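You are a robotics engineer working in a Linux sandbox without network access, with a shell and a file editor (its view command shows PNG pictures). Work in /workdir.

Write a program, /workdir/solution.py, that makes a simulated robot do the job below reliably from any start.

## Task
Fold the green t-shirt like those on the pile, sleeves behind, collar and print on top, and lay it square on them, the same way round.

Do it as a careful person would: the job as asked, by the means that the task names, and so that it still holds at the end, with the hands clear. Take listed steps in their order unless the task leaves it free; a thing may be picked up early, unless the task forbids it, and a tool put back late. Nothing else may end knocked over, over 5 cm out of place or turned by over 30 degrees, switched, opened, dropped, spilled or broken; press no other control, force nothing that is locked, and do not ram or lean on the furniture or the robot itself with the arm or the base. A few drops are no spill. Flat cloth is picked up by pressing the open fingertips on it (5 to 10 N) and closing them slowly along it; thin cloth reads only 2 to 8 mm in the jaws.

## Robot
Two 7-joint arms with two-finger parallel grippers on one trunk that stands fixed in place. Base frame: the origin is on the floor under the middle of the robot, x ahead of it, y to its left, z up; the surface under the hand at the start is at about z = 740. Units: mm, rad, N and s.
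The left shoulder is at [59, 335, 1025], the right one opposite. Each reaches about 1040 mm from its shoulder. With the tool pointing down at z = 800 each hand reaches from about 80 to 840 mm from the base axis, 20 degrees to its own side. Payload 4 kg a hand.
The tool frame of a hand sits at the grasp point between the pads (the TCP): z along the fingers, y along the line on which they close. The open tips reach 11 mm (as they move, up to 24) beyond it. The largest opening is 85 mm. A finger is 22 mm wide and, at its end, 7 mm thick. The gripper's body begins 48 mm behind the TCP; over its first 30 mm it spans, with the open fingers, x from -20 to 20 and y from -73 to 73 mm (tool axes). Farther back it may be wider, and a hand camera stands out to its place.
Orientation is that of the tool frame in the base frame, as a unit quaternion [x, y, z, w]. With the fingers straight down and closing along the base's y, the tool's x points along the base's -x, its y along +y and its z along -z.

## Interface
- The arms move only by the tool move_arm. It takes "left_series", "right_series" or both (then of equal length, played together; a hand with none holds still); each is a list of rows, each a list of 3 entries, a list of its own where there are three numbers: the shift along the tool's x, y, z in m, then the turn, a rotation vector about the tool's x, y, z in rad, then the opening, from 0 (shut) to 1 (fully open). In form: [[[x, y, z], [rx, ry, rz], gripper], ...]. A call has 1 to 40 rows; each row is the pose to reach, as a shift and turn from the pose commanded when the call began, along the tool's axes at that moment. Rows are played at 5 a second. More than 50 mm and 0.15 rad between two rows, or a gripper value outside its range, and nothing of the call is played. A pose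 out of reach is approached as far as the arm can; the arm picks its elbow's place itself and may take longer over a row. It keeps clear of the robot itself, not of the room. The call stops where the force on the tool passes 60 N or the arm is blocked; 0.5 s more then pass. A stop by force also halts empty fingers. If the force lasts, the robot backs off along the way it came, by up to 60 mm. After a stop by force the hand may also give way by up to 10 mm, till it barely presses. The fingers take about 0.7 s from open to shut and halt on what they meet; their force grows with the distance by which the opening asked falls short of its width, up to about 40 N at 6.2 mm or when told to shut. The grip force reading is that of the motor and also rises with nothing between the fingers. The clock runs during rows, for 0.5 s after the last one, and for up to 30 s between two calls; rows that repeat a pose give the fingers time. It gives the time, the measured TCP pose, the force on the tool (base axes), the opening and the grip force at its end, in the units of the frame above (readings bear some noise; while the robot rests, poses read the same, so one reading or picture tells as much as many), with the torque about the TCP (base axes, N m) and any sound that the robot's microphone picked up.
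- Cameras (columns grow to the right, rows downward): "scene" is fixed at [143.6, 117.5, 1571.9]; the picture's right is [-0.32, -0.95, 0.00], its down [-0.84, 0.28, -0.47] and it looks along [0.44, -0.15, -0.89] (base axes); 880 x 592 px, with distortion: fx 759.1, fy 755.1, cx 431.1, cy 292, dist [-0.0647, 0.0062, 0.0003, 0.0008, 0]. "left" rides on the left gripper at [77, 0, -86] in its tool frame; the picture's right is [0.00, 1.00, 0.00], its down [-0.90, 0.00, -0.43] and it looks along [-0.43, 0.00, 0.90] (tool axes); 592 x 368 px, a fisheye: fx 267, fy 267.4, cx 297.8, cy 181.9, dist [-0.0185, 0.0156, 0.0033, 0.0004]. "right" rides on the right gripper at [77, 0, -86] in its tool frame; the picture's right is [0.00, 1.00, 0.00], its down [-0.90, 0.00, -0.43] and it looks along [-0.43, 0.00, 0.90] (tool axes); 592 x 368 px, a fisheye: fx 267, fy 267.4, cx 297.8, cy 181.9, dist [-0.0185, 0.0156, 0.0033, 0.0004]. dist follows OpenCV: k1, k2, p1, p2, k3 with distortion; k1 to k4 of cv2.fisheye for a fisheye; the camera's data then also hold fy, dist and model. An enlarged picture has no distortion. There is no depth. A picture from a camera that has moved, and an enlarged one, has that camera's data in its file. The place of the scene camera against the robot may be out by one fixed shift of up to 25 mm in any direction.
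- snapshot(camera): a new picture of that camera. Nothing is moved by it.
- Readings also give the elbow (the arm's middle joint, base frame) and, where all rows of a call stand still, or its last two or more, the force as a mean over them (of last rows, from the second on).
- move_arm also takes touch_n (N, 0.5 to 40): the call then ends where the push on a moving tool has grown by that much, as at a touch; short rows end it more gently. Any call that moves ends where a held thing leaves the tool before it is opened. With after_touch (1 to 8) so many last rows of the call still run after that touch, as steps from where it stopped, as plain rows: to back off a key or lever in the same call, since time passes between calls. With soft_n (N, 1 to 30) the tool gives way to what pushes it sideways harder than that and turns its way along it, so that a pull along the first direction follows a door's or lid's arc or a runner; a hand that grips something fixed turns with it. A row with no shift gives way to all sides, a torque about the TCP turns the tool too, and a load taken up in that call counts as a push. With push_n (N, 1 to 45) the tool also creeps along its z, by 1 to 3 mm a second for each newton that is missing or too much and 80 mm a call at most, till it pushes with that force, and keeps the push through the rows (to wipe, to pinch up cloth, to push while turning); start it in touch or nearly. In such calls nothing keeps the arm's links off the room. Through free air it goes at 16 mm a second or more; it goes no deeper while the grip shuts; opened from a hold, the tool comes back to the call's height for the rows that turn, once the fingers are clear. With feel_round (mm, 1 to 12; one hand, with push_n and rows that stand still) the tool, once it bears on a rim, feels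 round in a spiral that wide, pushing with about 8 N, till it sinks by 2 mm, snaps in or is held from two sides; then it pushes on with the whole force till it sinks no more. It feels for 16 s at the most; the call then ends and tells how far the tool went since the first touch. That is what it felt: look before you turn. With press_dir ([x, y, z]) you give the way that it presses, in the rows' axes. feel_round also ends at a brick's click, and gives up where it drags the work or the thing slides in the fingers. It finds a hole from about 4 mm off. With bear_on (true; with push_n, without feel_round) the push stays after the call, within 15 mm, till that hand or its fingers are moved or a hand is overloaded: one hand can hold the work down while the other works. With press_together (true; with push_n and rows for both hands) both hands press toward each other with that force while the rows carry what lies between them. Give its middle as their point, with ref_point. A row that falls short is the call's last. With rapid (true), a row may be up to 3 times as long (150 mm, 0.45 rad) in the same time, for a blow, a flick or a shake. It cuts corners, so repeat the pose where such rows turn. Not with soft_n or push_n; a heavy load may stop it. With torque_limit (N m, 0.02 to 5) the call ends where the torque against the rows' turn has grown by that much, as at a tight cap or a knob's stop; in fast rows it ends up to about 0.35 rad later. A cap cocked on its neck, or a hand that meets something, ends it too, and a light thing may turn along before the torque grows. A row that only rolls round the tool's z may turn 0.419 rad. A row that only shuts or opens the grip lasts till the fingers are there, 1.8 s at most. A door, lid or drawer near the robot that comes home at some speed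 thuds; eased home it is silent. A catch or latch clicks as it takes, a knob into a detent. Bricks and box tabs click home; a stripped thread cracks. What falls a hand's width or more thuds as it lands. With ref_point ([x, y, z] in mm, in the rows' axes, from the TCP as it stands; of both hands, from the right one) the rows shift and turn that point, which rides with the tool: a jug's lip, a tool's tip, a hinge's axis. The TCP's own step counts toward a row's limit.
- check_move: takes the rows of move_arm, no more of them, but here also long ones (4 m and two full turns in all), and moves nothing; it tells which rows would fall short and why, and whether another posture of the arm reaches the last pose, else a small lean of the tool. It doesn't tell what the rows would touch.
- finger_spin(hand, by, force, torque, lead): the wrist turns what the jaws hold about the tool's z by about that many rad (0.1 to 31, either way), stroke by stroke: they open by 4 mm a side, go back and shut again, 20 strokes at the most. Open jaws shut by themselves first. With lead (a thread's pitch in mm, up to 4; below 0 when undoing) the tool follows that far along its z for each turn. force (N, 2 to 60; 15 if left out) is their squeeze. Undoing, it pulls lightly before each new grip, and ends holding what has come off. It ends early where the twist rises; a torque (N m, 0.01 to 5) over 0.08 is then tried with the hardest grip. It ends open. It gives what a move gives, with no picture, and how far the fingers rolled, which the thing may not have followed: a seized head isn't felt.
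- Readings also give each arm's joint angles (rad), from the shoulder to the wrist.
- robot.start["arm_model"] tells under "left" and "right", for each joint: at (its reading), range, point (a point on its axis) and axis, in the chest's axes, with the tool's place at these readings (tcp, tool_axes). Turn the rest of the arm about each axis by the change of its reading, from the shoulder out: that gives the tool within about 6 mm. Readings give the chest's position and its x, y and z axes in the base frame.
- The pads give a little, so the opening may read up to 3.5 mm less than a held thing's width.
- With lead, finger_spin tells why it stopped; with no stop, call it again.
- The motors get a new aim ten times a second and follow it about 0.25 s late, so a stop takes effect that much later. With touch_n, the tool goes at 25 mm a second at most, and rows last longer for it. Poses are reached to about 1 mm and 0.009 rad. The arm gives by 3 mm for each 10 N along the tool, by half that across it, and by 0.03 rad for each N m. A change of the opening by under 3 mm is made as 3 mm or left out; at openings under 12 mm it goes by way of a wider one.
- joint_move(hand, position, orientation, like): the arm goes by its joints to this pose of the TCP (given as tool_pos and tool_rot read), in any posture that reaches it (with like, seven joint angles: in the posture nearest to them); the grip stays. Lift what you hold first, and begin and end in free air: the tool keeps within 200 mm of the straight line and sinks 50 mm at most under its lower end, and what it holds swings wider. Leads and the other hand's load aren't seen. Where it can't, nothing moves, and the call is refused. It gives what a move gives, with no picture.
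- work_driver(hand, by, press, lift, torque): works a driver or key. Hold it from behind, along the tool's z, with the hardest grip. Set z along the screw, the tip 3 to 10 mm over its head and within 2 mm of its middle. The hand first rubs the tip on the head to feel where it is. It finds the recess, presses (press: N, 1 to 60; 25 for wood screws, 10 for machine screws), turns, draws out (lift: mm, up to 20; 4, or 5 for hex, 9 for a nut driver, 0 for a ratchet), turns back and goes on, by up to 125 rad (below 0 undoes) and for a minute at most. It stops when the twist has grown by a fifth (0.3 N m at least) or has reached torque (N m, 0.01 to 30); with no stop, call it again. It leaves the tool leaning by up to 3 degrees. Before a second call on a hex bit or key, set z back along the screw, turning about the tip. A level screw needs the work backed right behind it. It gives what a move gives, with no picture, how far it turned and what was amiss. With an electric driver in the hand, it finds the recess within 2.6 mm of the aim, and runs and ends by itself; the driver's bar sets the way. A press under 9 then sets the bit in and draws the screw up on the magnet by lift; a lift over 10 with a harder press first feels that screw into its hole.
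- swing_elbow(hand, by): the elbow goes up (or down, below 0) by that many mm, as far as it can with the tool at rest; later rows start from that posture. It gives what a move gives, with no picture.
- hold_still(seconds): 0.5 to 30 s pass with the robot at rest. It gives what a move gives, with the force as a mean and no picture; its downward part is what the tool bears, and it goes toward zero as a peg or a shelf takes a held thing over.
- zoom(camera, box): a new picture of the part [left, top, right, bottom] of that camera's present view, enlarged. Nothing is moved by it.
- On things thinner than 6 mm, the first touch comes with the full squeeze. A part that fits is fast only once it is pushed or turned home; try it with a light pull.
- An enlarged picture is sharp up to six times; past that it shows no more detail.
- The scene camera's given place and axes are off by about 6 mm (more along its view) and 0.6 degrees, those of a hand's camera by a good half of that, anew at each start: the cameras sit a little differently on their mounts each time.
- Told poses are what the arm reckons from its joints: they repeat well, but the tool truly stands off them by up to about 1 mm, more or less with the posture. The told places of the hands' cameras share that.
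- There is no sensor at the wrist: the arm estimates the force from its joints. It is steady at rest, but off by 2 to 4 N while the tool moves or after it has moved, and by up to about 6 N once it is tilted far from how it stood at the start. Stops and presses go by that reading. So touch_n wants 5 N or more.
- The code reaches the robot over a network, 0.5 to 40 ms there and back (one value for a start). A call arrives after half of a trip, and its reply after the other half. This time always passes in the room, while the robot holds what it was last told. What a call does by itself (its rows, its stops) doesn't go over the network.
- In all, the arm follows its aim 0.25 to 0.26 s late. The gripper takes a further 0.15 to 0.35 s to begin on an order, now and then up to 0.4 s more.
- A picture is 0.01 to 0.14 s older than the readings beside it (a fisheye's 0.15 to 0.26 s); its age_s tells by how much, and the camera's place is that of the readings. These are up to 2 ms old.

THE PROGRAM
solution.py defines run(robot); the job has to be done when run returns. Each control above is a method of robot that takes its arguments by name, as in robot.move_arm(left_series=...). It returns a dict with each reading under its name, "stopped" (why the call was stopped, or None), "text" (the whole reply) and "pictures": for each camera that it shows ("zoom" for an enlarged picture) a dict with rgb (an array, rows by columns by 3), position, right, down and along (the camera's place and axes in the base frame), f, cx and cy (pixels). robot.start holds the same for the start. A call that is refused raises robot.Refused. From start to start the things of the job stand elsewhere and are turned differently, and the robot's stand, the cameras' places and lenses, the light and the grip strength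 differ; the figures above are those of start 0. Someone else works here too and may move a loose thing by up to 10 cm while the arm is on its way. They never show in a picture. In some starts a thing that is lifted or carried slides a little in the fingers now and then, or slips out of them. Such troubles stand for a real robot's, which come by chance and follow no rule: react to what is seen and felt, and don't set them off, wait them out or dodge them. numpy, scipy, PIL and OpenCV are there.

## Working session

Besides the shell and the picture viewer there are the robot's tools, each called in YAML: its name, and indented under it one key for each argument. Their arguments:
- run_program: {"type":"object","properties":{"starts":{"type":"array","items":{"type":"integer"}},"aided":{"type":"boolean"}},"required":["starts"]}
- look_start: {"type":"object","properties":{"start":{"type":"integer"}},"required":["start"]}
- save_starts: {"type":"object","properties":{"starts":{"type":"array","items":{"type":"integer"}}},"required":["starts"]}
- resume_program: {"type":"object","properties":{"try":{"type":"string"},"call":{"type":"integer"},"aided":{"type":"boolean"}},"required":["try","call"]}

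Start 0 reads:
time: 0.0
left_tool_pos: [493.0, 229.0, 1003.0]
left_tool_rot: [-0.001, 1.0, 0.0, 0.0]
left_ft_force: [0.0, 0.0, 0.0]
left_wrist_torque: [0.0, 0.0, 0.0]
left_grip_width: 85.3
left_grip_force: 0.1
left_joint angles: [-0.19, 0.431, -0.618, 1.538, 0.258, 1.255, 2.676]
left_elbow: [228.1, 369.0, 1409.0]
right_tool_pos: [489.6, -235.8, 1060.8]
right_tool_rot: [0.0, 1.0, 0.0, 0.0]
right_ft_force: [0.0, 0.0, 0.0]
right_wrist_torque: [0.0, 0.0, 0.0]
right_grip_width: 85.3
right_grip_force: 0.0
right_joint angles: [-0.475, 0.553, -1.178, 1.407, 0.508, 1.51, 2.464]
right_elbow: [247.8, -437.0, 1385.9]
chest position: [-0.2, -0.1, 1024.9]
chest axes: [[1.0, 0.0004, 0.0], [-0.0004, 1.0, 0.0], [0.0, 0.0, 1.0]]
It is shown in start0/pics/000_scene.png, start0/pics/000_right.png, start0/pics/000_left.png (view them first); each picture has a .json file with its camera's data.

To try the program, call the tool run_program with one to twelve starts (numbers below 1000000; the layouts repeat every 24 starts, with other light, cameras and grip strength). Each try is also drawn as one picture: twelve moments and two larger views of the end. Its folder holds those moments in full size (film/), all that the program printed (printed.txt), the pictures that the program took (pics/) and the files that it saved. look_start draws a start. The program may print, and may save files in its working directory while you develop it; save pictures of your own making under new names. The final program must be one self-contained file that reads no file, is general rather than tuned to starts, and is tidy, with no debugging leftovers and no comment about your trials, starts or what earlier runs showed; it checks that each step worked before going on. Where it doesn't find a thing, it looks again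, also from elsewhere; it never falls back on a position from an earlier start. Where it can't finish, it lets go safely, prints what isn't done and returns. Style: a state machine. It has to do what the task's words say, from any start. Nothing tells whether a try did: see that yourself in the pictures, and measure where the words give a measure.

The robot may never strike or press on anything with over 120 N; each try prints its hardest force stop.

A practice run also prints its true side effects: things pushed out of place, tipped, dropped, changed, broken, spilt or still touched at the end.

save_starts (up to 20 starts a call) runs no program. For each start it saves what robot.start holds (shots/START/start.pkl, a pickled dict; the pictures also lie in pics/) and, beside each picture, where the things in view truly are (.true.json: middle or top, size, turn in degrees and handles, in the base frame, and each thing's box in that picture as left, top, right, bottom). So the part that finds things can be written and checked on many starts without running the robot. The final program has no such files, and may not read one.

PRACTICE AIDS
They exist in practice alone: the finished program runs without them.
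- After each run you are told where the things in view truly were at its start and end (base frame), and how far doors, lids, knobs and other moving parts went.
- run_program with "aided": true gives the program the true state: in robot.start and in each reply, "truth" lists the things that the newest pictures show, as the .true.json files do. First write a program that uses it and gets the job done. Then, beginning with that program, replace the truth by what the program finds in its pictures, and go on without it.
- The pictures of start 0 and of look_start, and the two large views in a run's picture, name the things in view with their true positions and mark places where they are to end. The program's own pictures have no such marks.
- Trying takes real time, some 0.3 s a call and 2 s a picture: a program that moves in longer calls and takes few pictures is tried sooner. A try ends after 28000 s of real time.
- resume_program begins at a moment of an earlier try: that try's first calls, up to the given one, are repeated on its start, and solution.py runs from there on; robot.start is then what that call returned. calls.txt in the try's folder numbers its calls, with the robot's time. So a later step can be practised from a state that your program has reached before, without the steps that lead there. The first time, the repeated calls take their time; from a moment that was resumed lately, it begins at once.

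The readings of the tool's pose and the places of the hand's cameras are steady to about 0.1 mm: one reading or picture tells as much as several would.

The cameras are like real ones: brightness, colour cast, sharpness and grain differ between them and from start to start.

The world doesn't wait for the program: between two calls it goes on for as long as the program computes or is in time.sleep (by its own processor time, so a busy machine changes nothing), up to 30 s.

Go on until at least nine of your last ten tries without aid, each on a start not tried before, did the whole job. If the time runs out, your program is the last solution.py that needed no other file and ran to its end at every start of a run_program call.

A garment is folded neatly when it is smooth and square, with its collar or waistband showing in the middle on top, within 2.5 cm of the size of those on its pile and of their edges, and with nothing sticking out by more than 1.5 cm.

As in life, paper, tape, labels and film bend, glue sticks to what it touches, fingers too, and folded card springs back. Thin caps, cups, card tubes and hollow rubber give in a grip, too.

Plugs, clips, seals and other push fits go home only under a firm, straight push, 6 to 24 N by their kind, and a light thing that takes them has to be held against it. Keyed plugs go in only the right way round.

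```bash
cd /workdir; ls -laR . | head -50; nproc; free -g; python3 -c "import cv2, scipy, numpy; print(cv2.__version__, scipy.__version__, numpy.__version__)"; cat start0/pics/*.json
```

```text
.:
total 16
drwxr-xr-x  4 agent agent 4096 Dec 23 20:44 .
drwxr-xr-x 22 root  root  4096 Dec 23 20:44 ..
drwxr-xr-x  2 agent agent 4096 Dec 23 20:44 pics
drwxr-xr-x  3 agent agent 4096 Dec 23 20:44 start0

./pics:
total 8
drwxr-xr-x 2 agent agent 4096 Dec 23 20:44 .
drwxr-xr-x 4 agent agent 4096 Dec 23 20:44 ..

./start0:
total 12
drwxr-xr-x 3 agent agent 4096 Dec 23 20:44 .
drwxr-xr-x 4 agent agent 4096 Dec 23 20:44 ..
drwxr-xr-x 2 agent agent 4096 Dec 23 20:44 pics

./start0/pics:
total 1188
drwxr-xr-x 2 agent agent   4096 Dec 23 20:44 .
drwxr-xr-x 3 agent agent   4096 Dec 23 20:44 ..
-rw-r--r-- 1 agent agent    267 Jan  1  1970 000_left.json
-rw-r--r-- 1 agent agent 267879 Jan  1  1970 000_left.png
-rw-r--r-- 1 agent agent    272 Jan  1  1970 000_right.json
-rw-r--r-- 1 agent agent 291946 Jan  1  1970 000_right.png
-rw-r--r-- 1 agent agent    274 Jan  1  1970 000_scene.json
-rw-r--r-- 1 agent agent 629071 Jan  1  1970 000_scene.png
2
               total        used        free      shared  buff/cache   available
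Mem:               3           0           3           0           0           3
Swap:              0           0           0
4.12.0 1.16.1 2.3.5
{"position": [415.0, 229.8, 1088.9], "right": [-0.0013, 1.0, -0.0006], "down": [0.9025, 0.0014, 0.4309], "along": [0.4309, 0.0, -0.9025], "f": 267.0, "cx": 297.8, "cy": 181.9, "fy": 267.4, "dist": [-0.0185, 0.0156, 0.0033, 0.0004], "model": "fisheye", "age_s": 0.218}{"position": [411.9, -236.6, 1146.3], "right": [-0.0001, 1.0, -0.0004], "down": [0.9025, 0.0003, 0.4308], "along": [0.4308, -0.0003, -0.9025], "f": 267.0, "cx": 297.8, "cy": 181.9, "fy": 267.4, "dist": [-0.0185, 0.0156, 0.0033, 0.0004], "model": "fisheye", "age_s": 0.188}{"position": [143.6, 117.5, 1571.9], "right": [-0.3202, -0.9473, 0.0], "down": [-0.8387, 0.2835, -0.465], "along": [0.4405, -0.1489, -0.8853], "f": 759.1, "cx": 431.1, "cy": 292.0, "fy": 755.1, "dist": [-0.0647, 0.0062, 0.0003, 0.0008, 0], "model": "radial", "age_s": 0.078}
```

View /workdir/start0/pics/000_scene.png

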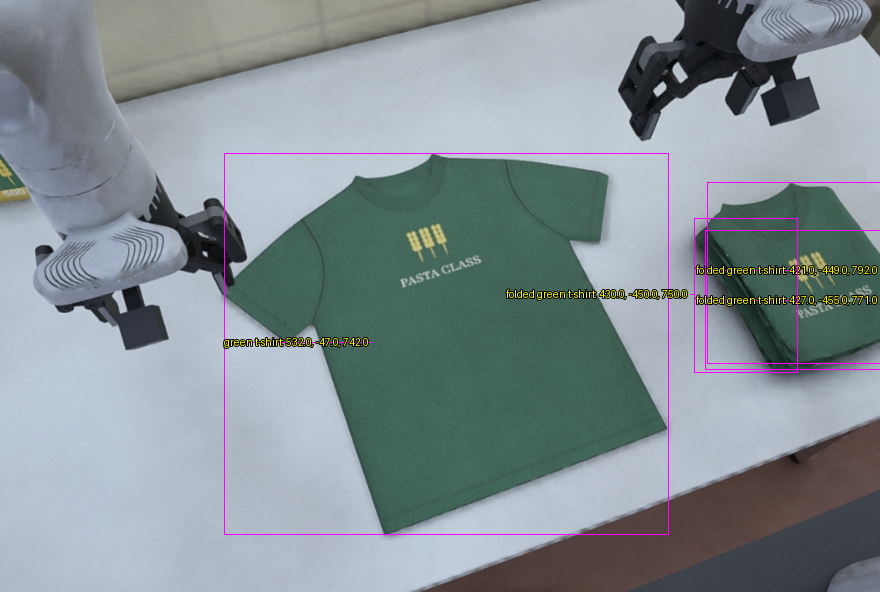

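View /workdir/start0/pics/000_right.png

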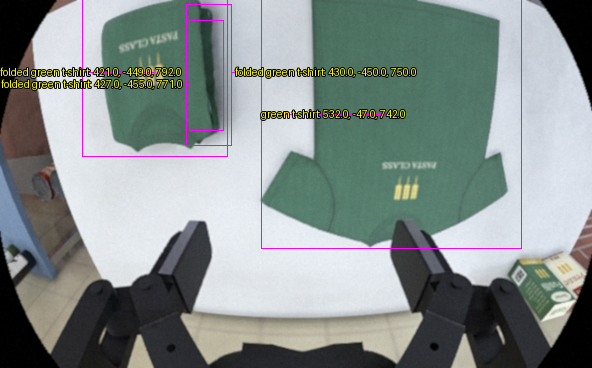

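View /workdir/start0/pics/000_left.png

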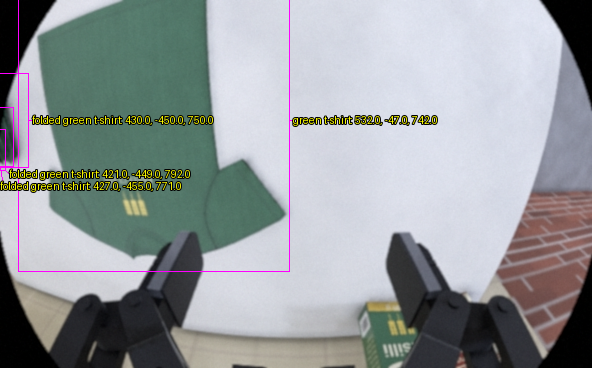

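save_starts:
  starts: [0,1,2,3,4,5,6,7,8,9,10,11,12,13,14,15,16,17,18,19]

```text
shots/0: start.pkl, pics/000_scene.true.json, pics/000_right.true.json, pics/000_left.true.json
shots/1: start.pkl, pics/000_scene.true.json, pics/000_right.true.json, pics/000_left.true.json
shots/2: start.pkl, pics/000_scene.true.json, pics/000_right.true.json, pics/000_left.true.json
shots/3: start.pkl, pics/000_scene.true.json, pics/000_right.true.json, pics/000_left.true.json
shots/4: start.pkl, pics/000_scene.true.json, pics/000_right.true.json, pics/000_left.true.json
shots/5: start.pkl, pics/000_scene.true.json, pics/000_right.true.json, pics/000_left.true.json
shots/6: start.pkl, pics/000_scene.true.json, pics/000_right.true.json, pics/000_left.true.json
shots/7: start.pkl, pics/000_scene.true.json, pics/000_right.true.json, pics/000_left.true.json
shots/8: start.pkl, pics/000_scene.true.json, pics/000_right.true.json, pics/000_left.true.json
shots/9: start.pkl, pics/000_scene.true.json, pics/000_right.true.json, pics/000_left.true.json
shots/10: start.pkl, pics/000_scene.true.json, pics/000_right.true.json, pics/000_left.true.json
shots/11: start.pkl, pics/000_scene.true.json, pics/000_right.true.json, pics/000_left.true.json
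shots/12: start.pkl, pics/000_scene.true.json, pics/000_right.true.json, pics/000_left.true.json
shots/13: start.pkl, pics/000_scene.true.json, pics/000_right.true.json, pics/000_left.true.json
shots/14: start.pkl, pics/000_scene.true.json, pics/000_right.true.json, pics/000_left.true.json
shots/15: start.pkl, pics/000_scene.true.json, pics/000_right.true.json, pics/000_left.true.json
shots/16: start.pkl, pics/000_scene.true.json, pics/000_right.true.json, pics/000_left.true.json
shots/17: start.pkl, pics/000_scene.true.json, pics/000_right.true.json, pics/000_left.true.json
shots/18: start.pkl, pics/000_scene.true.json, pics/000_right.true.json, pics/000_left.true.json
shots/19: start.pkl, pics/000_scene.true.json, pics/000_right.true.json, pics/000_left.true.json
```

save_starts:
  starts: [20,21,22,23]

```text
shots/20: start.pkl, pics/000_scene.true.json, pics/000_right.true.json, pics/000_left.true.json
shots/21: start.pkl, pics/000_scene.true.json, pics/000_right.true.json, pics/000_left.true.json
shots/22: start.pkl, pics/000_scene.true.json, pics/000_right.true.json, pics/000_left.true.json
shots/23: start.pkl, pics/000_scene.true.json, pics/000_right.true.json, pics/000_left.true.json
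```

```bash
cd /workdir; ls shots/0 shots/0/pics; cat shots/0/pics/000_scene.true.json; python3 -c "
import pickle
s=pickle.load(open('shots/0/start.pkl','rb'))
for k,v in s.items():
    if k=='pictures':
        for c,p in v.items(): print(c,{a:(b if a!='rgb' else b.shape) for a,b in p.items()})
    else: print(k,v)
"
python3 - <<'E'
import cv2,numpy as np
for g in range(2):
    ims=[]
    for s in range(g*12,g*12+12):
        im=cv2.imread(f'/workdir/shots/{s}/pics/000_scene.png')
        im=cv2.resize(im,(587,395),interpolation=cv2.INTER_AREA)
        cv2.putText(im,str(s),(10,30),0,1,(0,0,255),2)
        ims.append(im)
    cv2.imwrite(f'/workdir/pics/m{g}.png',np.vstack([np.hstack(ims[i*3:i*3+3]) for i in range(4)]))
E
```

```text
shots/0:
pics
start.pkl

shots/0/pics:
000_left.json
000_left.png
000_left.true.json
000_right.json
000_right.png
000_right.true.json
000_scene.json
000_scene.png
000_scene.true.json
{"time_s": 0.0, "things": [{"name": "green t-shirt", "centre": [532.0, -47.0, 742.0], "corners": [[297.0, 115.0, 742.0], [304.0, -218.0, 742.0], [652.0, -296.0, 742.0], [642.0, 208.0, 743.0]], "top_z": 749.0, "own_corners": [[297.0, 115.0, 742.0], [304.0, -218.0, 742.0], [652.0, -296.0, 742.0], [642.0, 208.0, 743.0]], "lies_open": 1.0, "neck": [735.0, -42.0, 742.0], "box": [224, 153, 668, 534]}, {"name": "folded green t-shirt", "centre": [421.0, -449.0, 792.0], "size": [189.0, 229.0, 21.0], "yaw": -90.0, "tilt": 0, "foot_top_z": [782.0, 802.0], "box": [707, 182, 893, 363]}, {"name": "folded green t-shirt", "centre": [427.0, -455.0, 771.0], "size": [189.0, 229.0, 21.0], "yaw": -89.0, "tilt": 0, "foot_top_z": [758.0, 783.0], "box": [705, 230, 893, 369]}, {"name": "folded green t-shirt", "centre": [430.0, -450.0, 750.0], "size": [189.0, 229.0, 21.0], "yaw": -91.0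, "tilt": 0, "foot_top_z": [738.0, 762.0], "box": [694, 218, 797, 372]}]}stopped None
text time: 0.0
left_tool_pos: [493.0, 229.0, 1003.0]
left_tool_rot: [-0.001, 1.0, 0.0, 0.0]
left_ft_force: [0.0, 0.0, 0.0]
left_wrist_torque: [0.0, 0.0, 0.0]
left_grip_width: 85.3
left_grip_force: 0.1
left_joint angles: [-0.19, 0.431, -0.618, 1.538, 0.258, 1.255, 2.676]
left_elbow: [228.1, 369.0, 1409.0]
right_tool_pos: [489.6, -235.8, 1060.8]
right_tool_rot: [0.0, 1.0, 0.0, 0.0]
right_ft_force: [0.0, 0.0, 0.0]
right_wrist_torque: [0.0, 0.0, 0.0]
right_grip_width: 85.3
right_grip_force: 0.0
right_joint angles: [-0.475, 0.553, -1.178, 1.407, 0.508, 1.51, 2.464]
right_elbow: [247.8, -437.0, 1385.9]
chest position: [-0.2, -0.1, 1024.9]
chest axes: [[1.0, 0.0004, 0.0], [-0.0004, 1.0, 0.0], [0.0, 0.0, 1.0]]
time 0.0
left_tool_pos [493.0, 229.0, 1003.0]
left_tool_rot [-0.001, 1.0, 0.0, 0.0]
left_ft_force [0.0, 0.0, 0.0]
left_wrist_torque [0.0, 0.0, 0.0]
left_grip_width 85.3
left_grip_force 0.1
left_joint angles [-0.19, 0.431, -0.618, 1.538, 0.258, 1.255, 2.676]
left_elbow [228.1, 369.0, 1409.0]
right_tool_pos [489.6, -235.8, 1060.8]
right_tool_rot [0.0, 1.0, 0.0, 0.0]
right_ft_force [0.0, 0.0, 0.0]
right_wrist_torque [0.0, 0.0, 0.0]
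right_grip_width 85.3
right_grip_force 0.0
right_joint angles [-0.475, 0.553, -1.178, 1.407, 0.508, 1.51, 2.464]
right_elbow [247.8, -437.0, 1385.9]
chest position [-0.2, -0.1, 1024.9]
chest axes [[1.0, 0.0004, 0.0], [-0.0004, 1.0, 0.0], [0.0, 0.0, 1.0]]
scene {'position': array([ 143.6,  117.5, 1571.9]), 'right': array([-0.3202, -0.9473,  0.    ]), 'down': array([-0.8387,  0.2835, -0.465 ]), 'along': array([ 0.4405, -0.1489, -0.8853]), 'f': 759.1, 'cx': 431.1, 'cy': 292.0, 'fy': 755.1, 'dist': array([-0.0647,  0.0062,  0.0003,  0.0008,  0.    ]), 'model': 'radial', 'age_s': 0.078, 'rgb': (592, 880, 3)}
right {'position': array([ 411.9, -236.6, 1146.3]), 'right': array([-1.e-04,  1.e+00, -4.e-04]), 'down': array([9.025e-01, 3.000e-04, 4.308e-01]), 'along': array([ 4.308e-01, -3.000e-04, -9.025e-01]), 'f': 267.0, 'cx': 297.8, 'cy': 181.9, 'fy': 267.4, 'dist': array([-0.0185,  0.0156,  0.0033,  0.0004]), 'model': 'fisheye', 'age_s': 0.188, 'rgb': (368, 592, 3)}
left {'position': array([ 415. ,  229.8, 1088.9]), 'right': array([-1.3e-03,  1.0e+00, -6.0e-04]), 'down': array([0.9025, 0.0014, 0.4309]), 'along': array([ 0.4309,  0.    , -0.9025]), 'f': 267.0, 'cx': 297.8, 'cy': 181.9, 'fy': 267.4, 'dist': array([-0.0185,  0.0156,  0.0033,  0.0004]), 'model': 'fisheye', 'age_s': 0.218, 'rgb': (368, 592, 3)}
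arm_model {'left': {'at': [-0.19007, 0.43145, -0.61802, 1.53764, 0.25813, 1.25507, 2.67576], 'range': [[-3.05433, 3.05433], [-2.19911, 2.19911], [-3.05433, 3.05433], [0.03491, 2.53073], [-3.05433, 3.05433], [-2.04204, 2.04204], [-3.05433, 3.05433]], 'point': [[60.0, 330.0, -128.4], [59.0, 335.3, 0.0], [144.2, 358.1, 191.1], [228.2, 369.0, 383.8], [403.0, 274.4, 320.6], [492.9, 229.1, 287.7], [492.9, 229.0, 120.3]], 'axis': [[0.0, 0.0, -1.0], [-0.1888, 0.982, 0.0], [0.4106, 0.079, 0.9084], [0.363, 0.8997, -0.2423], [0.8496, -0.4264, -0.3104], [0.4487, 0.8937, 0.0004], [0.0003, 0.0003, -1.0]], 'slides': [False, False, False, False, False, False, False], 'tcp': [493.0, 229.0, -21.8], 'tool_axes': [[-1.0, -0.0006, -0.0003], [-0.0006, 1.0, 0.0003], [0.0003, 0.0003, -1.0]]}, 'right': {'at': [-0.4749, 0.55362, -1.17827, 1.40674, 0.50841, 1.51041, 2.4651], 'range': [[-3.05433, 3.05433], [-2.19911, 2.19911], [-3.05433, 3.05433], [0.03491, 2.53073], [-3.05433, 3.05433], [-2.04204, 2.04204], [-3.05433, 3.05433]], 'point': [[60.0, -330.0, -128.4], [57.5, -334.8, 0.0], [153.0, -391.0, 178.9], [248.1, -437.2, 361.0], [407.0, -302.5, 351.7], [489.4, -236.3, 345.4], [489.4, -236.0, 177.9]], 'axis': [[0.0, 0.0, 1.0], [0.4573, 0.8893, 0.0], [-0.4676, 0.2405, -0.8506], [-0.5239, 0.6996, 0.4858], [-0.7788, -0.6245, 0.0595], [-0.6256, 0.7801, -0.0001], [-0.0007, -0.0005, 1.0]], 'slides': [False, False, False, False, False, False, False], 'tcp': [489.5, -236.0, 35.9], 'tool_axes': [[-1.0, 0.0005, -0.0007], [0.0005, 1.0, 0.0005], [0.0007, 0.0005, -1.0]]}}
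```

View /workdir/pics/m0.png

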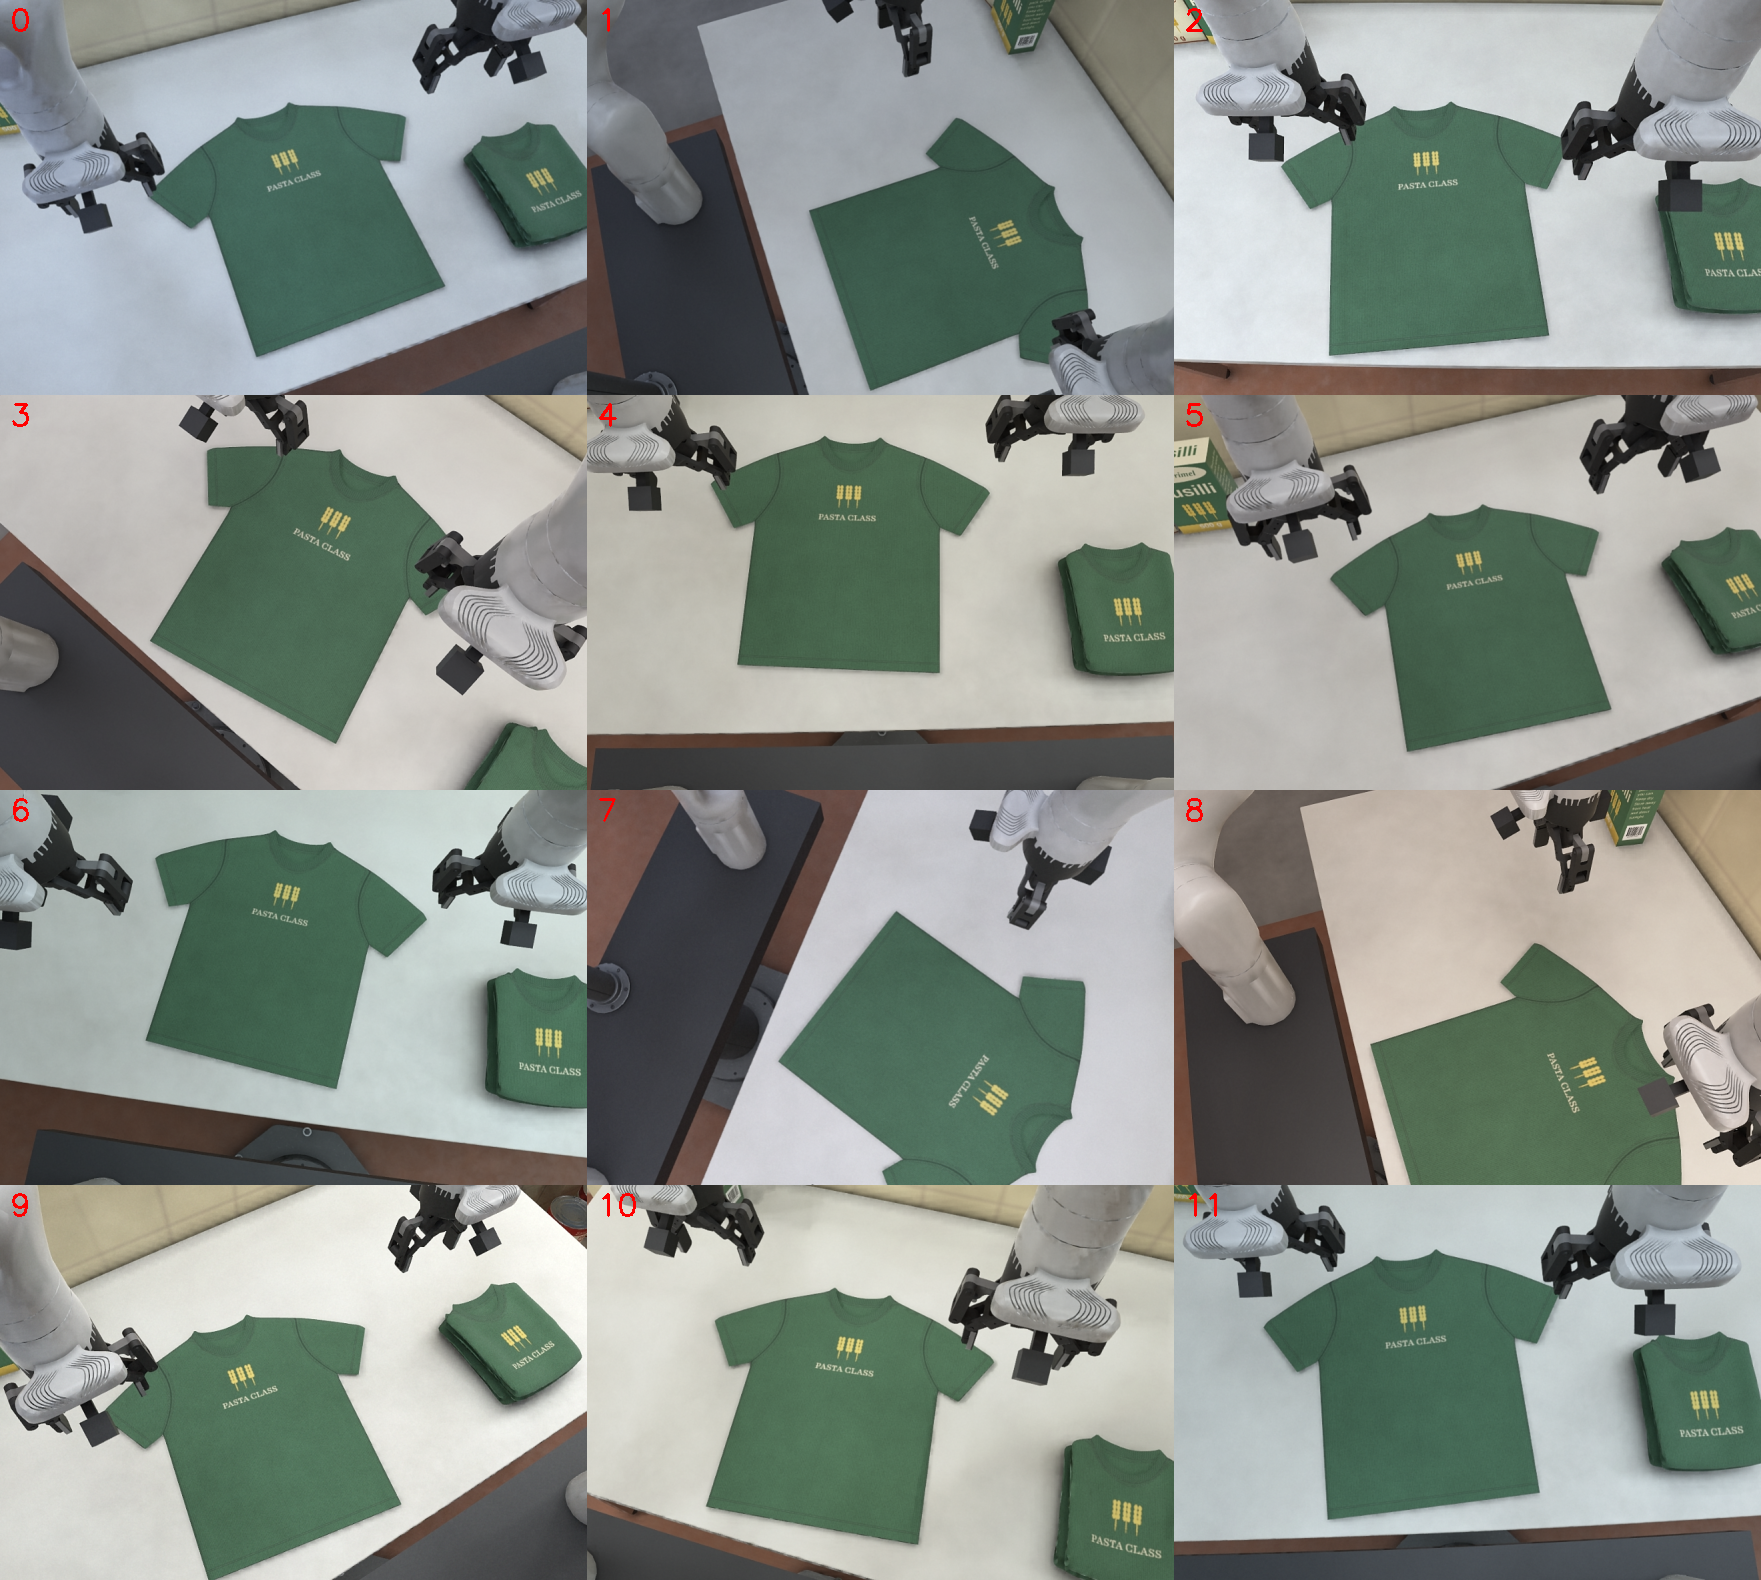

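View /workdir/pics/m1.png

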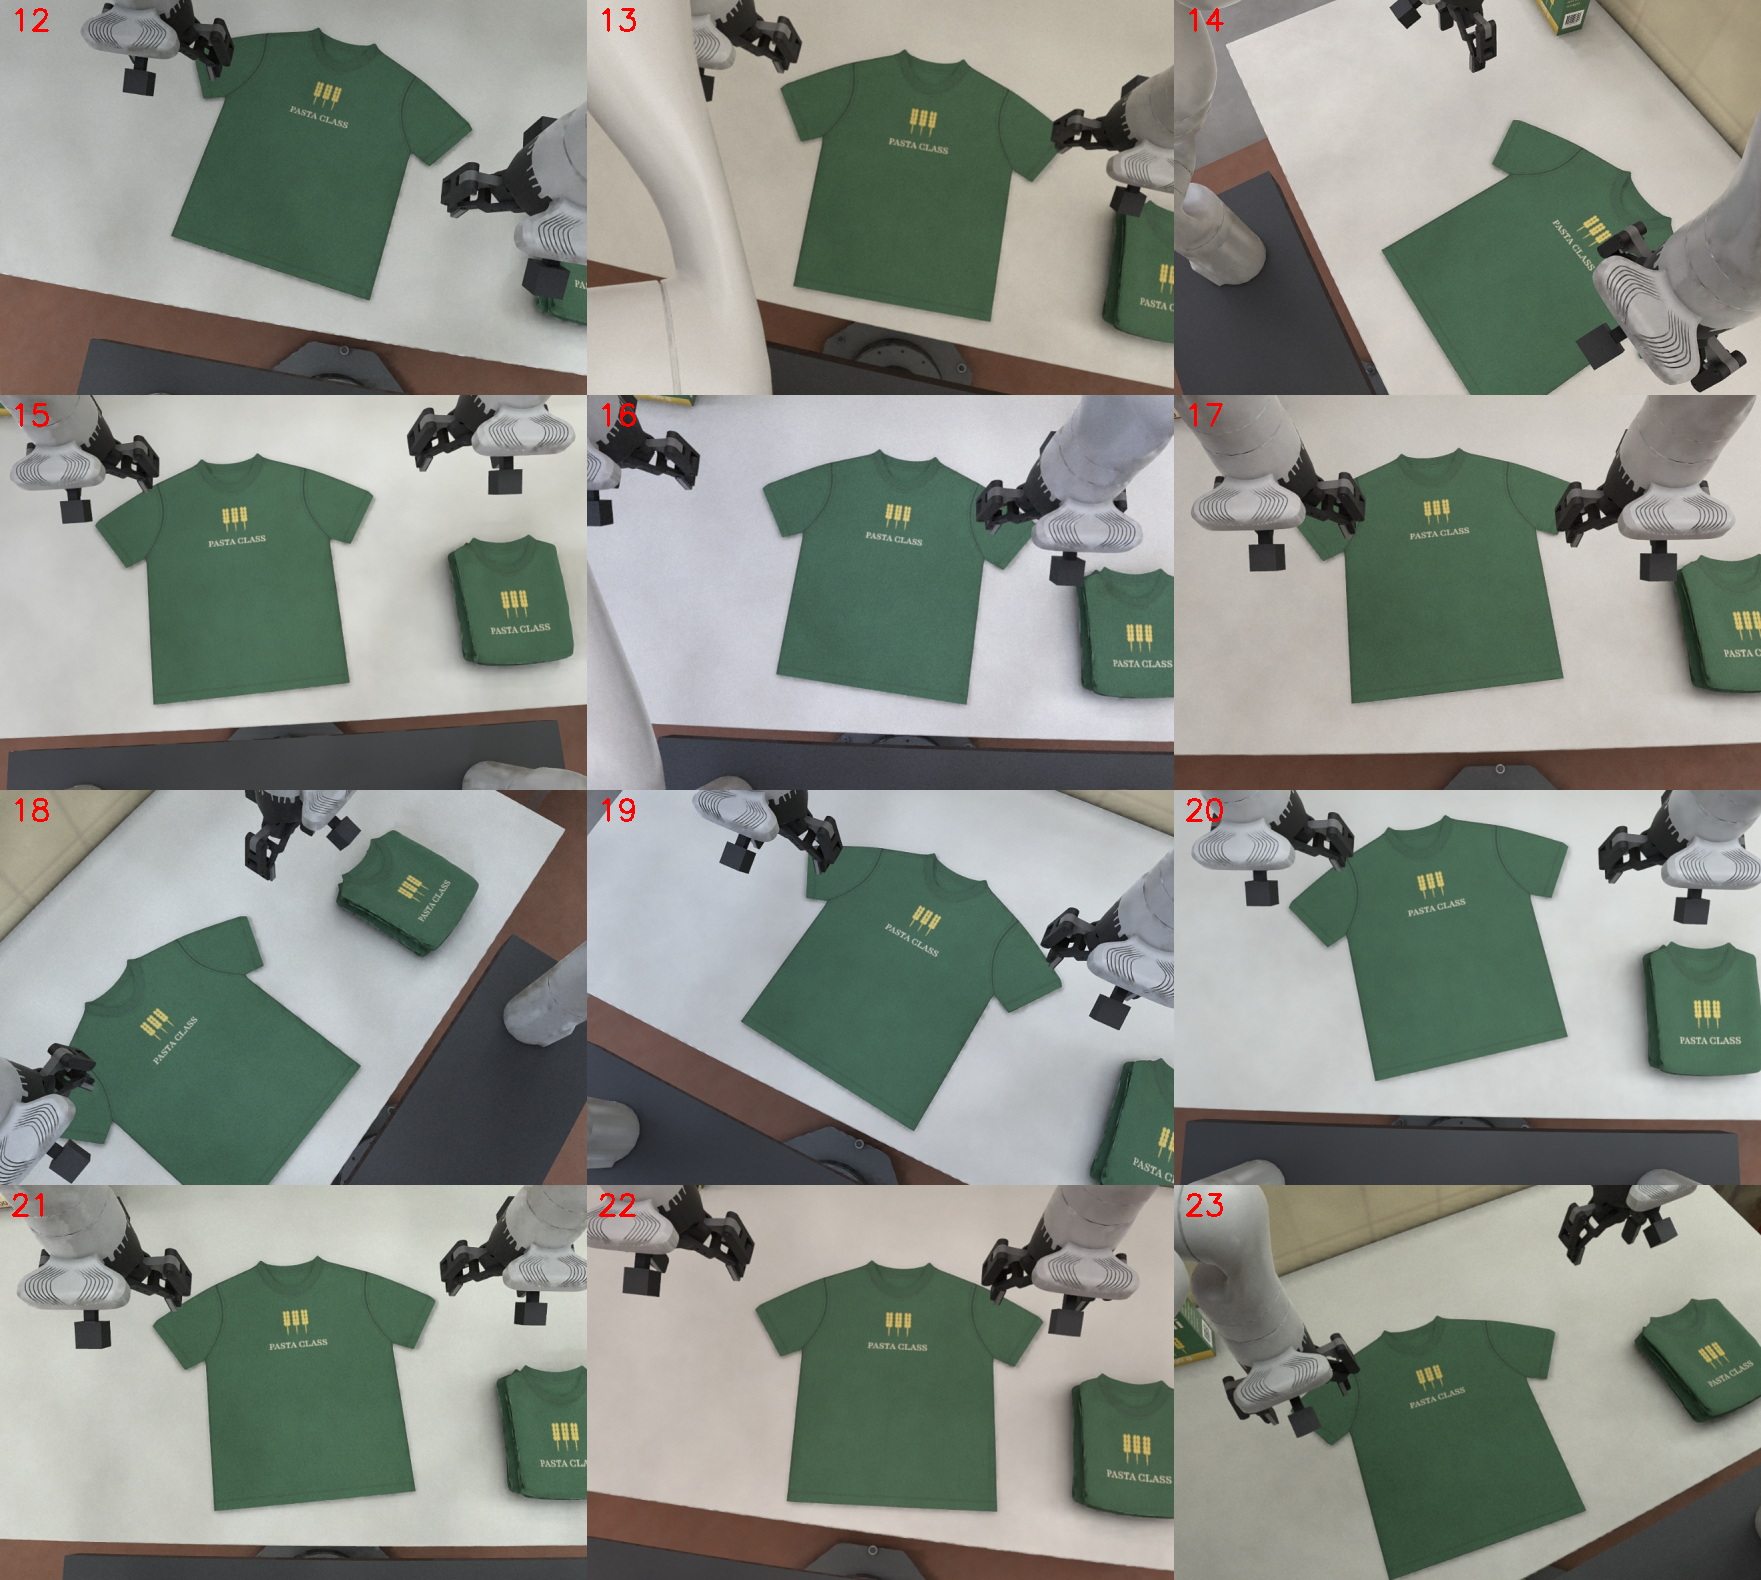

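```bash
cd /workdir; python3 - <<'E'
import json,pickle,numpy as np
for s in range(24):
    T={}
    for c in ['scene','left','right']:
        for t in json.load(open(f'shots/{s}/pics/000_{c}.true.json'))['things']:
            T[(t['name'],tuple(t['centre']))]=t
    st=pickle.load(open(f'shots/{s}/start.pkl','rb'))
    sh=[t for t in T.values() if t['name']=='green t-shirt'][0]
    pl=sorted([t for t in T.values() if t['name'].startswith('folded')],key=lambda t:-t['centre'][2])
    oth=[(t['name'],t['centre']) for t in T.values() if 'shirt' not in t['name']]
    c=np.array(sh['corners'])
    print(s,sh['centre'],'neck',sh['neck'][:2],'hem',c[0,:2],c[1,:2],'w %.0f'%np.linalg.norm(c[0]-c[1]),'L %.0f'%np.linalg.norm((c[0]+c[1])/2-sh['neck']),'sl %.0f'%np.linalg.norm(c[2]-c[3]),'|',len(pl),pl[0]['centre'],pl[0]['size'],pl[0]['yaw'],pl[0]['foot_top_z'],oth, 'cam',st['pictures']['scene']['position'], st['chest position'])
E
```

```text
0 [532.0, -47.0, 742.0] neck [735.0, -42.0] hem [297. 115.] [ 304. -218.] w 333 L 435 sl 504 | 3 [421.0, -449.0, 792.0] [189.0, 229.0, 21.0] -90.0 [782.0, 802.0] [] cam [ 143.6  117.5 1571.9] [-0.2, -0.1, 1024.9]
1 [513.0, 56.0, 742.0] neck [716.0, 53.0] hem [284. 226.] [ 279. -107.] w 333 L 435 sl 504 | 3 [371.0, -399.0, 792.0] [189.0, 229.0, 21.0] -90.0 [782.0, 802.0] [] cam [ 271.  -141.3 1609.1] [-0.2, -0.1, 1024.7]
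2 [544.0, 74.0, 742.0] neck [746.0, 94.0] hem [297. 215.] [ 331. -116.] w 333 L 434 sl 505 | 3 [471.0, -399.0, 792.0] [189.0, 229.0, 21.0] -90.0 [782.0, 802.0] [] cam [ 187.8    7.1 1527.7] [-0.0, -0.3, 1024.7]
3 [465.0, 83.0, 742.0] neck [664.0, 124.0] hem [205. 201.] [ 271. -126.] w 334 L 435 sl 504 | 3 [371.0, -399.0, 792.0] [189.0, 229.0, 21.0] -90.0 [782.0, 802.0] [] cam [ 263.2  -47.2 1562.9] [0.1, -0.0, 1024.8]
4 [516.0, 60.0, 742.0] neck [719.0, 47.0] hem [275. -92.] [ 615. -199.] w 356 L 335 sl 357 | 3 [371.0, -399.0, 792.0] [189.0, 229.0, 21.0] -90.0 [782.0, 802.0] [] cam [ 147.5   25.8 1594.4] [0.0, -0.0, 1024.8]
5 [491.0, 34.0, 742.0] neck [693.0, 13.0] hem [ 243. -107.] [ 579. -229.] w 357 L 335 sl 357 | 3 [371.0, -399.0, 792.0] [189.0, 229.0, 21.0] -90.0 [782.0, 802.0] [] cam [ 101.2  176.1 1555.9] [0.1, -0.1, 1024.9]
6 [545.0, 120.0, 742.0] neck [747.0, 97.0] hem [296. -18.] [ 630. -143.] w 357 L 335 sl 357 | 3 [421.0, -349.0, 792.0] [189.0, 229.0, 21.0] -90.0 [782.0, 802.0] [] cam [ 227.2   65.  1604.4] [0.1, -0.0, 1024.8]
7 [546.0, 90.0, 742.0] neck [741.0, 34.0] hem [277.  -6.] [ 587. -184.] w 357 L 335 sl 357 | 3 [421.0, -349.0, 792.0] [189.0, 229.0, 21.0] -90.0 [782.0, 802.0] [('fusilli box', [887.0, 530.0, 832.0])] cam [ 437.1   38.  1621.9] [-0.0, -0.2, 1024.8]
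8 [447.0, 37.0, 742.0] neck [650.0, 42.0] hem [211. 198.] [ 220. -135.] w 333 L 435 sl 504 | 3 [371.0, -349.0, 792.0] [189.0, 229.0, 21.0] -90.0 [782.0, 802.0] [('fusilli box', [837.0, 530.0, 832.0])] cam [ 266.1 -143.9 1548.5] [-0.0, 0.0, 1025.0]
9 [481.0, 81.0, 742.0] neck [681.0, 48.0] hem [226. -46.] [ 554. -186.] w 357 L 334 sl 357 | 3 [371.0, -399.0, 792.0] [189.0, 229.0, 21.0] -90.0 [782.0, 802.0] [] cam [ 165.8  234.8 1592.8] [0.1, 0.1, 1024.6]
10 [465.0, 26.0, 742.0] neck [667.0, 46.0] hem [218. 168.] [ 251. -163.] w 333 L 435 sl 504 | 3 [371.0, -449.0, 792.0] [189.0, 229.0, 21.0] -90.0 [782.0, 802.0] [('fusilli box', [837.0, 430.0, 832.0])] cam [ 109.7 -121.  1545.5] [0.2, 0.1, 1024.8]
11 [456.0, 51.0, 742.0] neck [658.0, 68.0] hem [211. 197.] [ 239. -135.] w 333 L 435 sl 505 | 3 [371.0, -399.0, 792.0] [189.0, 229.0, 21.0] -90.0 [782.0, 802.0] [] cam [ 196.4   -4.6 1566.7] [0.1, 0.0, 1024.8]
12 [548.0, 178.0, 742.0] neck [749.0, 149.0] hem [295.  47.] [625. -88.] w 357 L 335 sl 357 | 3 [421.0, -299.0, 792.0] [189.0, 229.0, 21.0] -90.0 [782.0, 802.0] [] cam [ 227.   162.1 1548.7] [0.1, 0.0, 1024.8]
13 [507.0, 91.0, 742.0] neck [710.0, 99.0] hem [270. 250.] [282. -83.] w 333 L 434 sl 505 | 3 [421.0, -349.0, 792.0] [189.0, 229.0, 21.0] -90.0 [782.0, 802.0] [] cam [ 309.2  109.4 1622.6] [0.1, -0.2, 1024.7]
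14 [516.0, 73.0, 742.0] neck [719.0, 84.0] hem [275. 225.] [ 295. -107.] w 333 L 435 sl 505 | 3 [371.0, -349.0, 792.0] [189.0, 229.0, 21.0] -90.0 [782.0, 802.0] [('fusilli box', [837.0, 530.0, 832.0])] cam [ 252.7  -87.7 1571.4] [0.1, 0.0, 1024.8]
15 [470.0, 64.0, 742.0] neck [673.0, 75.0] hem [230. 217.] [ 248. -116.] w 333 L 435 sl 505 | 3 [371.0, -399.0, 792.0] [189.0, 229.0, 21.0] -90.0 [782.0, 802.0] [] cam [ 193.5  -11.4 1612.6] [0.2, -0.0, 1025.0]
16 [489.0, 72.0, 742.0] neck [690.0, 48.0] hem [239. -65.] [ 573. -192.] w 357 L 334 sl 357 | 3 [371.0, -349.0, 792.0] [189.0, 229.0, 21.0] -90.0 [782.0, 802.0] [] cam [ 253.3   96.9 1640.8] [0.2, 0.2, 1024.9]
17 [557.0, 126.0, 742.0] neck [759.0, 146.0] hem [310. 268.] [343. -63.] w 333 L 435 sl 504 | 3 [421.0, -349.0, 792.0] [189.0, 229.0, 21.0] -90.0 [782.0, 802.0] [] cam [ 204.   100.8 1534. ] [-0.1, 0.1, 1024.8]
18 [492.0, 73.0, 742.0] neck [695.0, 64.0] hem [254. -83.] [ 596. -184.] w 357 L 335 sl 357 | 3 [371.0, -399.0, 792.0] [189.0, 229.0, 21.0] -90.0 [782.0, 802.0] [] cam [ 257.6  110.6 1607.7] [0.1, -0.2, 1024.7]
19 [519.0, 43.0, 742.0] neck [721.0, 21.0] hem [271. -97.] [ 606. -220.] w 357 L 335 sl 356 | 3 [421.0, -449.0, 792.0] [189.0, 229.0, 21.0] -90.0 [782.0, 802.0] [] cam [ 217.   -50.6 1564.2] [0.1, 0.0, 1024.7]
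20 [505.0, 40.0, 742.0] neck [702.0, 90.0] hem [240. 144.] [ 321. -179.] w 333 L 435 sl 505 | 3 [371.0, -399.0, 792.0] [189.0, 229.0, 21.0] -90.0 [782.0, 802.0] [] cam [ 240.7   -7.8 1610.8] [-0.0, -0.1, 1024.8]
21 [486.0, 81.0, 742.0] neck [688.0, 102.0] hem [238. 222.] [ 274. -109.] w 333 L 434 sl 505 | 3 [371.0, -349.0, 792.0] [189.0, 229.0, 21.0] -90.0 [782.0, 802.0] [] cam [ 228.6   98.8 1605.6] [-0.1, 0.1, 1024.8]
22 [509.0, -11.0, 742.0] neck [711.0, 5.0] hem [264. 135.] [ 292. -197.] w 333 L 434 sl 505 | 3 [421.0, -399.0, 792.0] [189.0, 229.0, 21.0] -90.0 [782.0, 802.0] [] cam [ 197.2  -12.6 1572.9] [0.0, -0.0, 1024.7]
23 [482.0, 81.0, 742.0] neck [683.0, 56.0] hem [232. -55.] [ 564. -183.] w 356 L 334 sl 356 | 3 [371.0, -399.0, 792.0] [189.0, 229.0, 21.0] -90.0 [782.0, 802.0] [] cam [ 149.4  209.6 1579.3] [0.1, -0.0, 1024.8]
```

```bash
cd /workdir; mkdir -p dev; cat > dev/cam.py <<'E'
import numpy as np, cv2
def project(cam,P):
    P=np.asarray(P,float); d=P-np.asarray(cam['position'])
    x=d@np.asarray(cam['right']); y=d@np.asarray(cam['down']); z=d@np.asarray(cam['along'])
    m=cam.get('model'); k=cam.get('dist')
    if m=='fisheye':
        r=np.hypot(x,y)+1e-9; th=np.arctan2(r,z); t2=th*th
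        s=th*(1+t2*(k[0]+t2*(k[1]+t2*(k[2]+t2*k[3]))))/r
        a,b=x*s,y*s
    else:
        a,b=x/z,y/z
        if k is not None:
            r2=a*a+b*b; s=1+r2*(k[0]+r2*(k[1]+r2*k[4]))
            a,b=a*s+2*k[2]*a*b+k[3]*(r2+2*a*a), b*s+k[2]*(r2+2*b*b)+2*k[3]*a*b
    return np.stack([cam['f']*a+cam['cx'],cam.get('fy',cam['f'])*b+cam['cy']],-1)
def ortho(cam,z,x0=100,x1=950,y0=-650,y1=550,res=1.0,grid=True):
    xs=np.arange(x1,x0,-res); ys=np.arange(y1,y0,-res)
    X,Y=np.meshgrid(xs,ys,indexing='ij')
    uv=project(cam,np.stack([X,Y,np.full_like(X,z)],-1)).astype(np.float32)
    im=cv2.remap(np.ascontiguousarray(cam['rgb'][...,::-1]),uv[...,0],uv[...,1],cv2.INTER_LINEAR)
    if grid:
        ov=im.copy()
        for x in range(int(np.ceil(x0/50)*50),int(x1),50):
            r=int((x1-x)/res); cv2.line(ov,(0,r),(im.shape[1],r),(0,0,255),1)
        for y in range(int(np.ceil(y0/50)*50),int(y1),50):
            c=int((y1-y)/res); cv2.line(ov,(c,0),(c,im.shape[0]),(0,0,255),1)
        im=cv2.addWeighted(im,0.8,ov,0.2,0)
        for x in range(int(np.ceil(x0/50)*50),int(x1),50):
            cv2.putText(im,str(x),(2,int((x1-x)/res)),0,0.35,(0,0,255),1)
        for y in range(int(np.ceil(y0/50)*50),int(y1),50):
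            cv2.putText(im,str(y),(int((y1-y)/res),10),0,0.35,(0,0,255),1)
    return im
E
python3 - <<'E'
import sys; sys.path.insert(0,'dev')
from cam import *
import pickle
st=pickle.load(open('shots/15/start.pkl','rb'))
a=ortho(st['pictures']['scene'],742,x0=150,x1=750,y0=-550,y1=400,res=0.7)
b=ortho(st['pictures']['scene'],800,x0=200,x1=550,y0=-580,y1=-230,res=0.7)
c=ortho(st['pictures']['right'],800,x0=200,x1=550,y0=-580,y1=-230,res=0.7)
bb=np.zeros((b.shape[0],a.shape[1],3),np.uint8); bb[:,:b.shape[1]*2]=np.hstack([b,c])
cv2.imwrite('pics/o.png',np.vstack([a,bb]))
E
```

```text
(no output)
```

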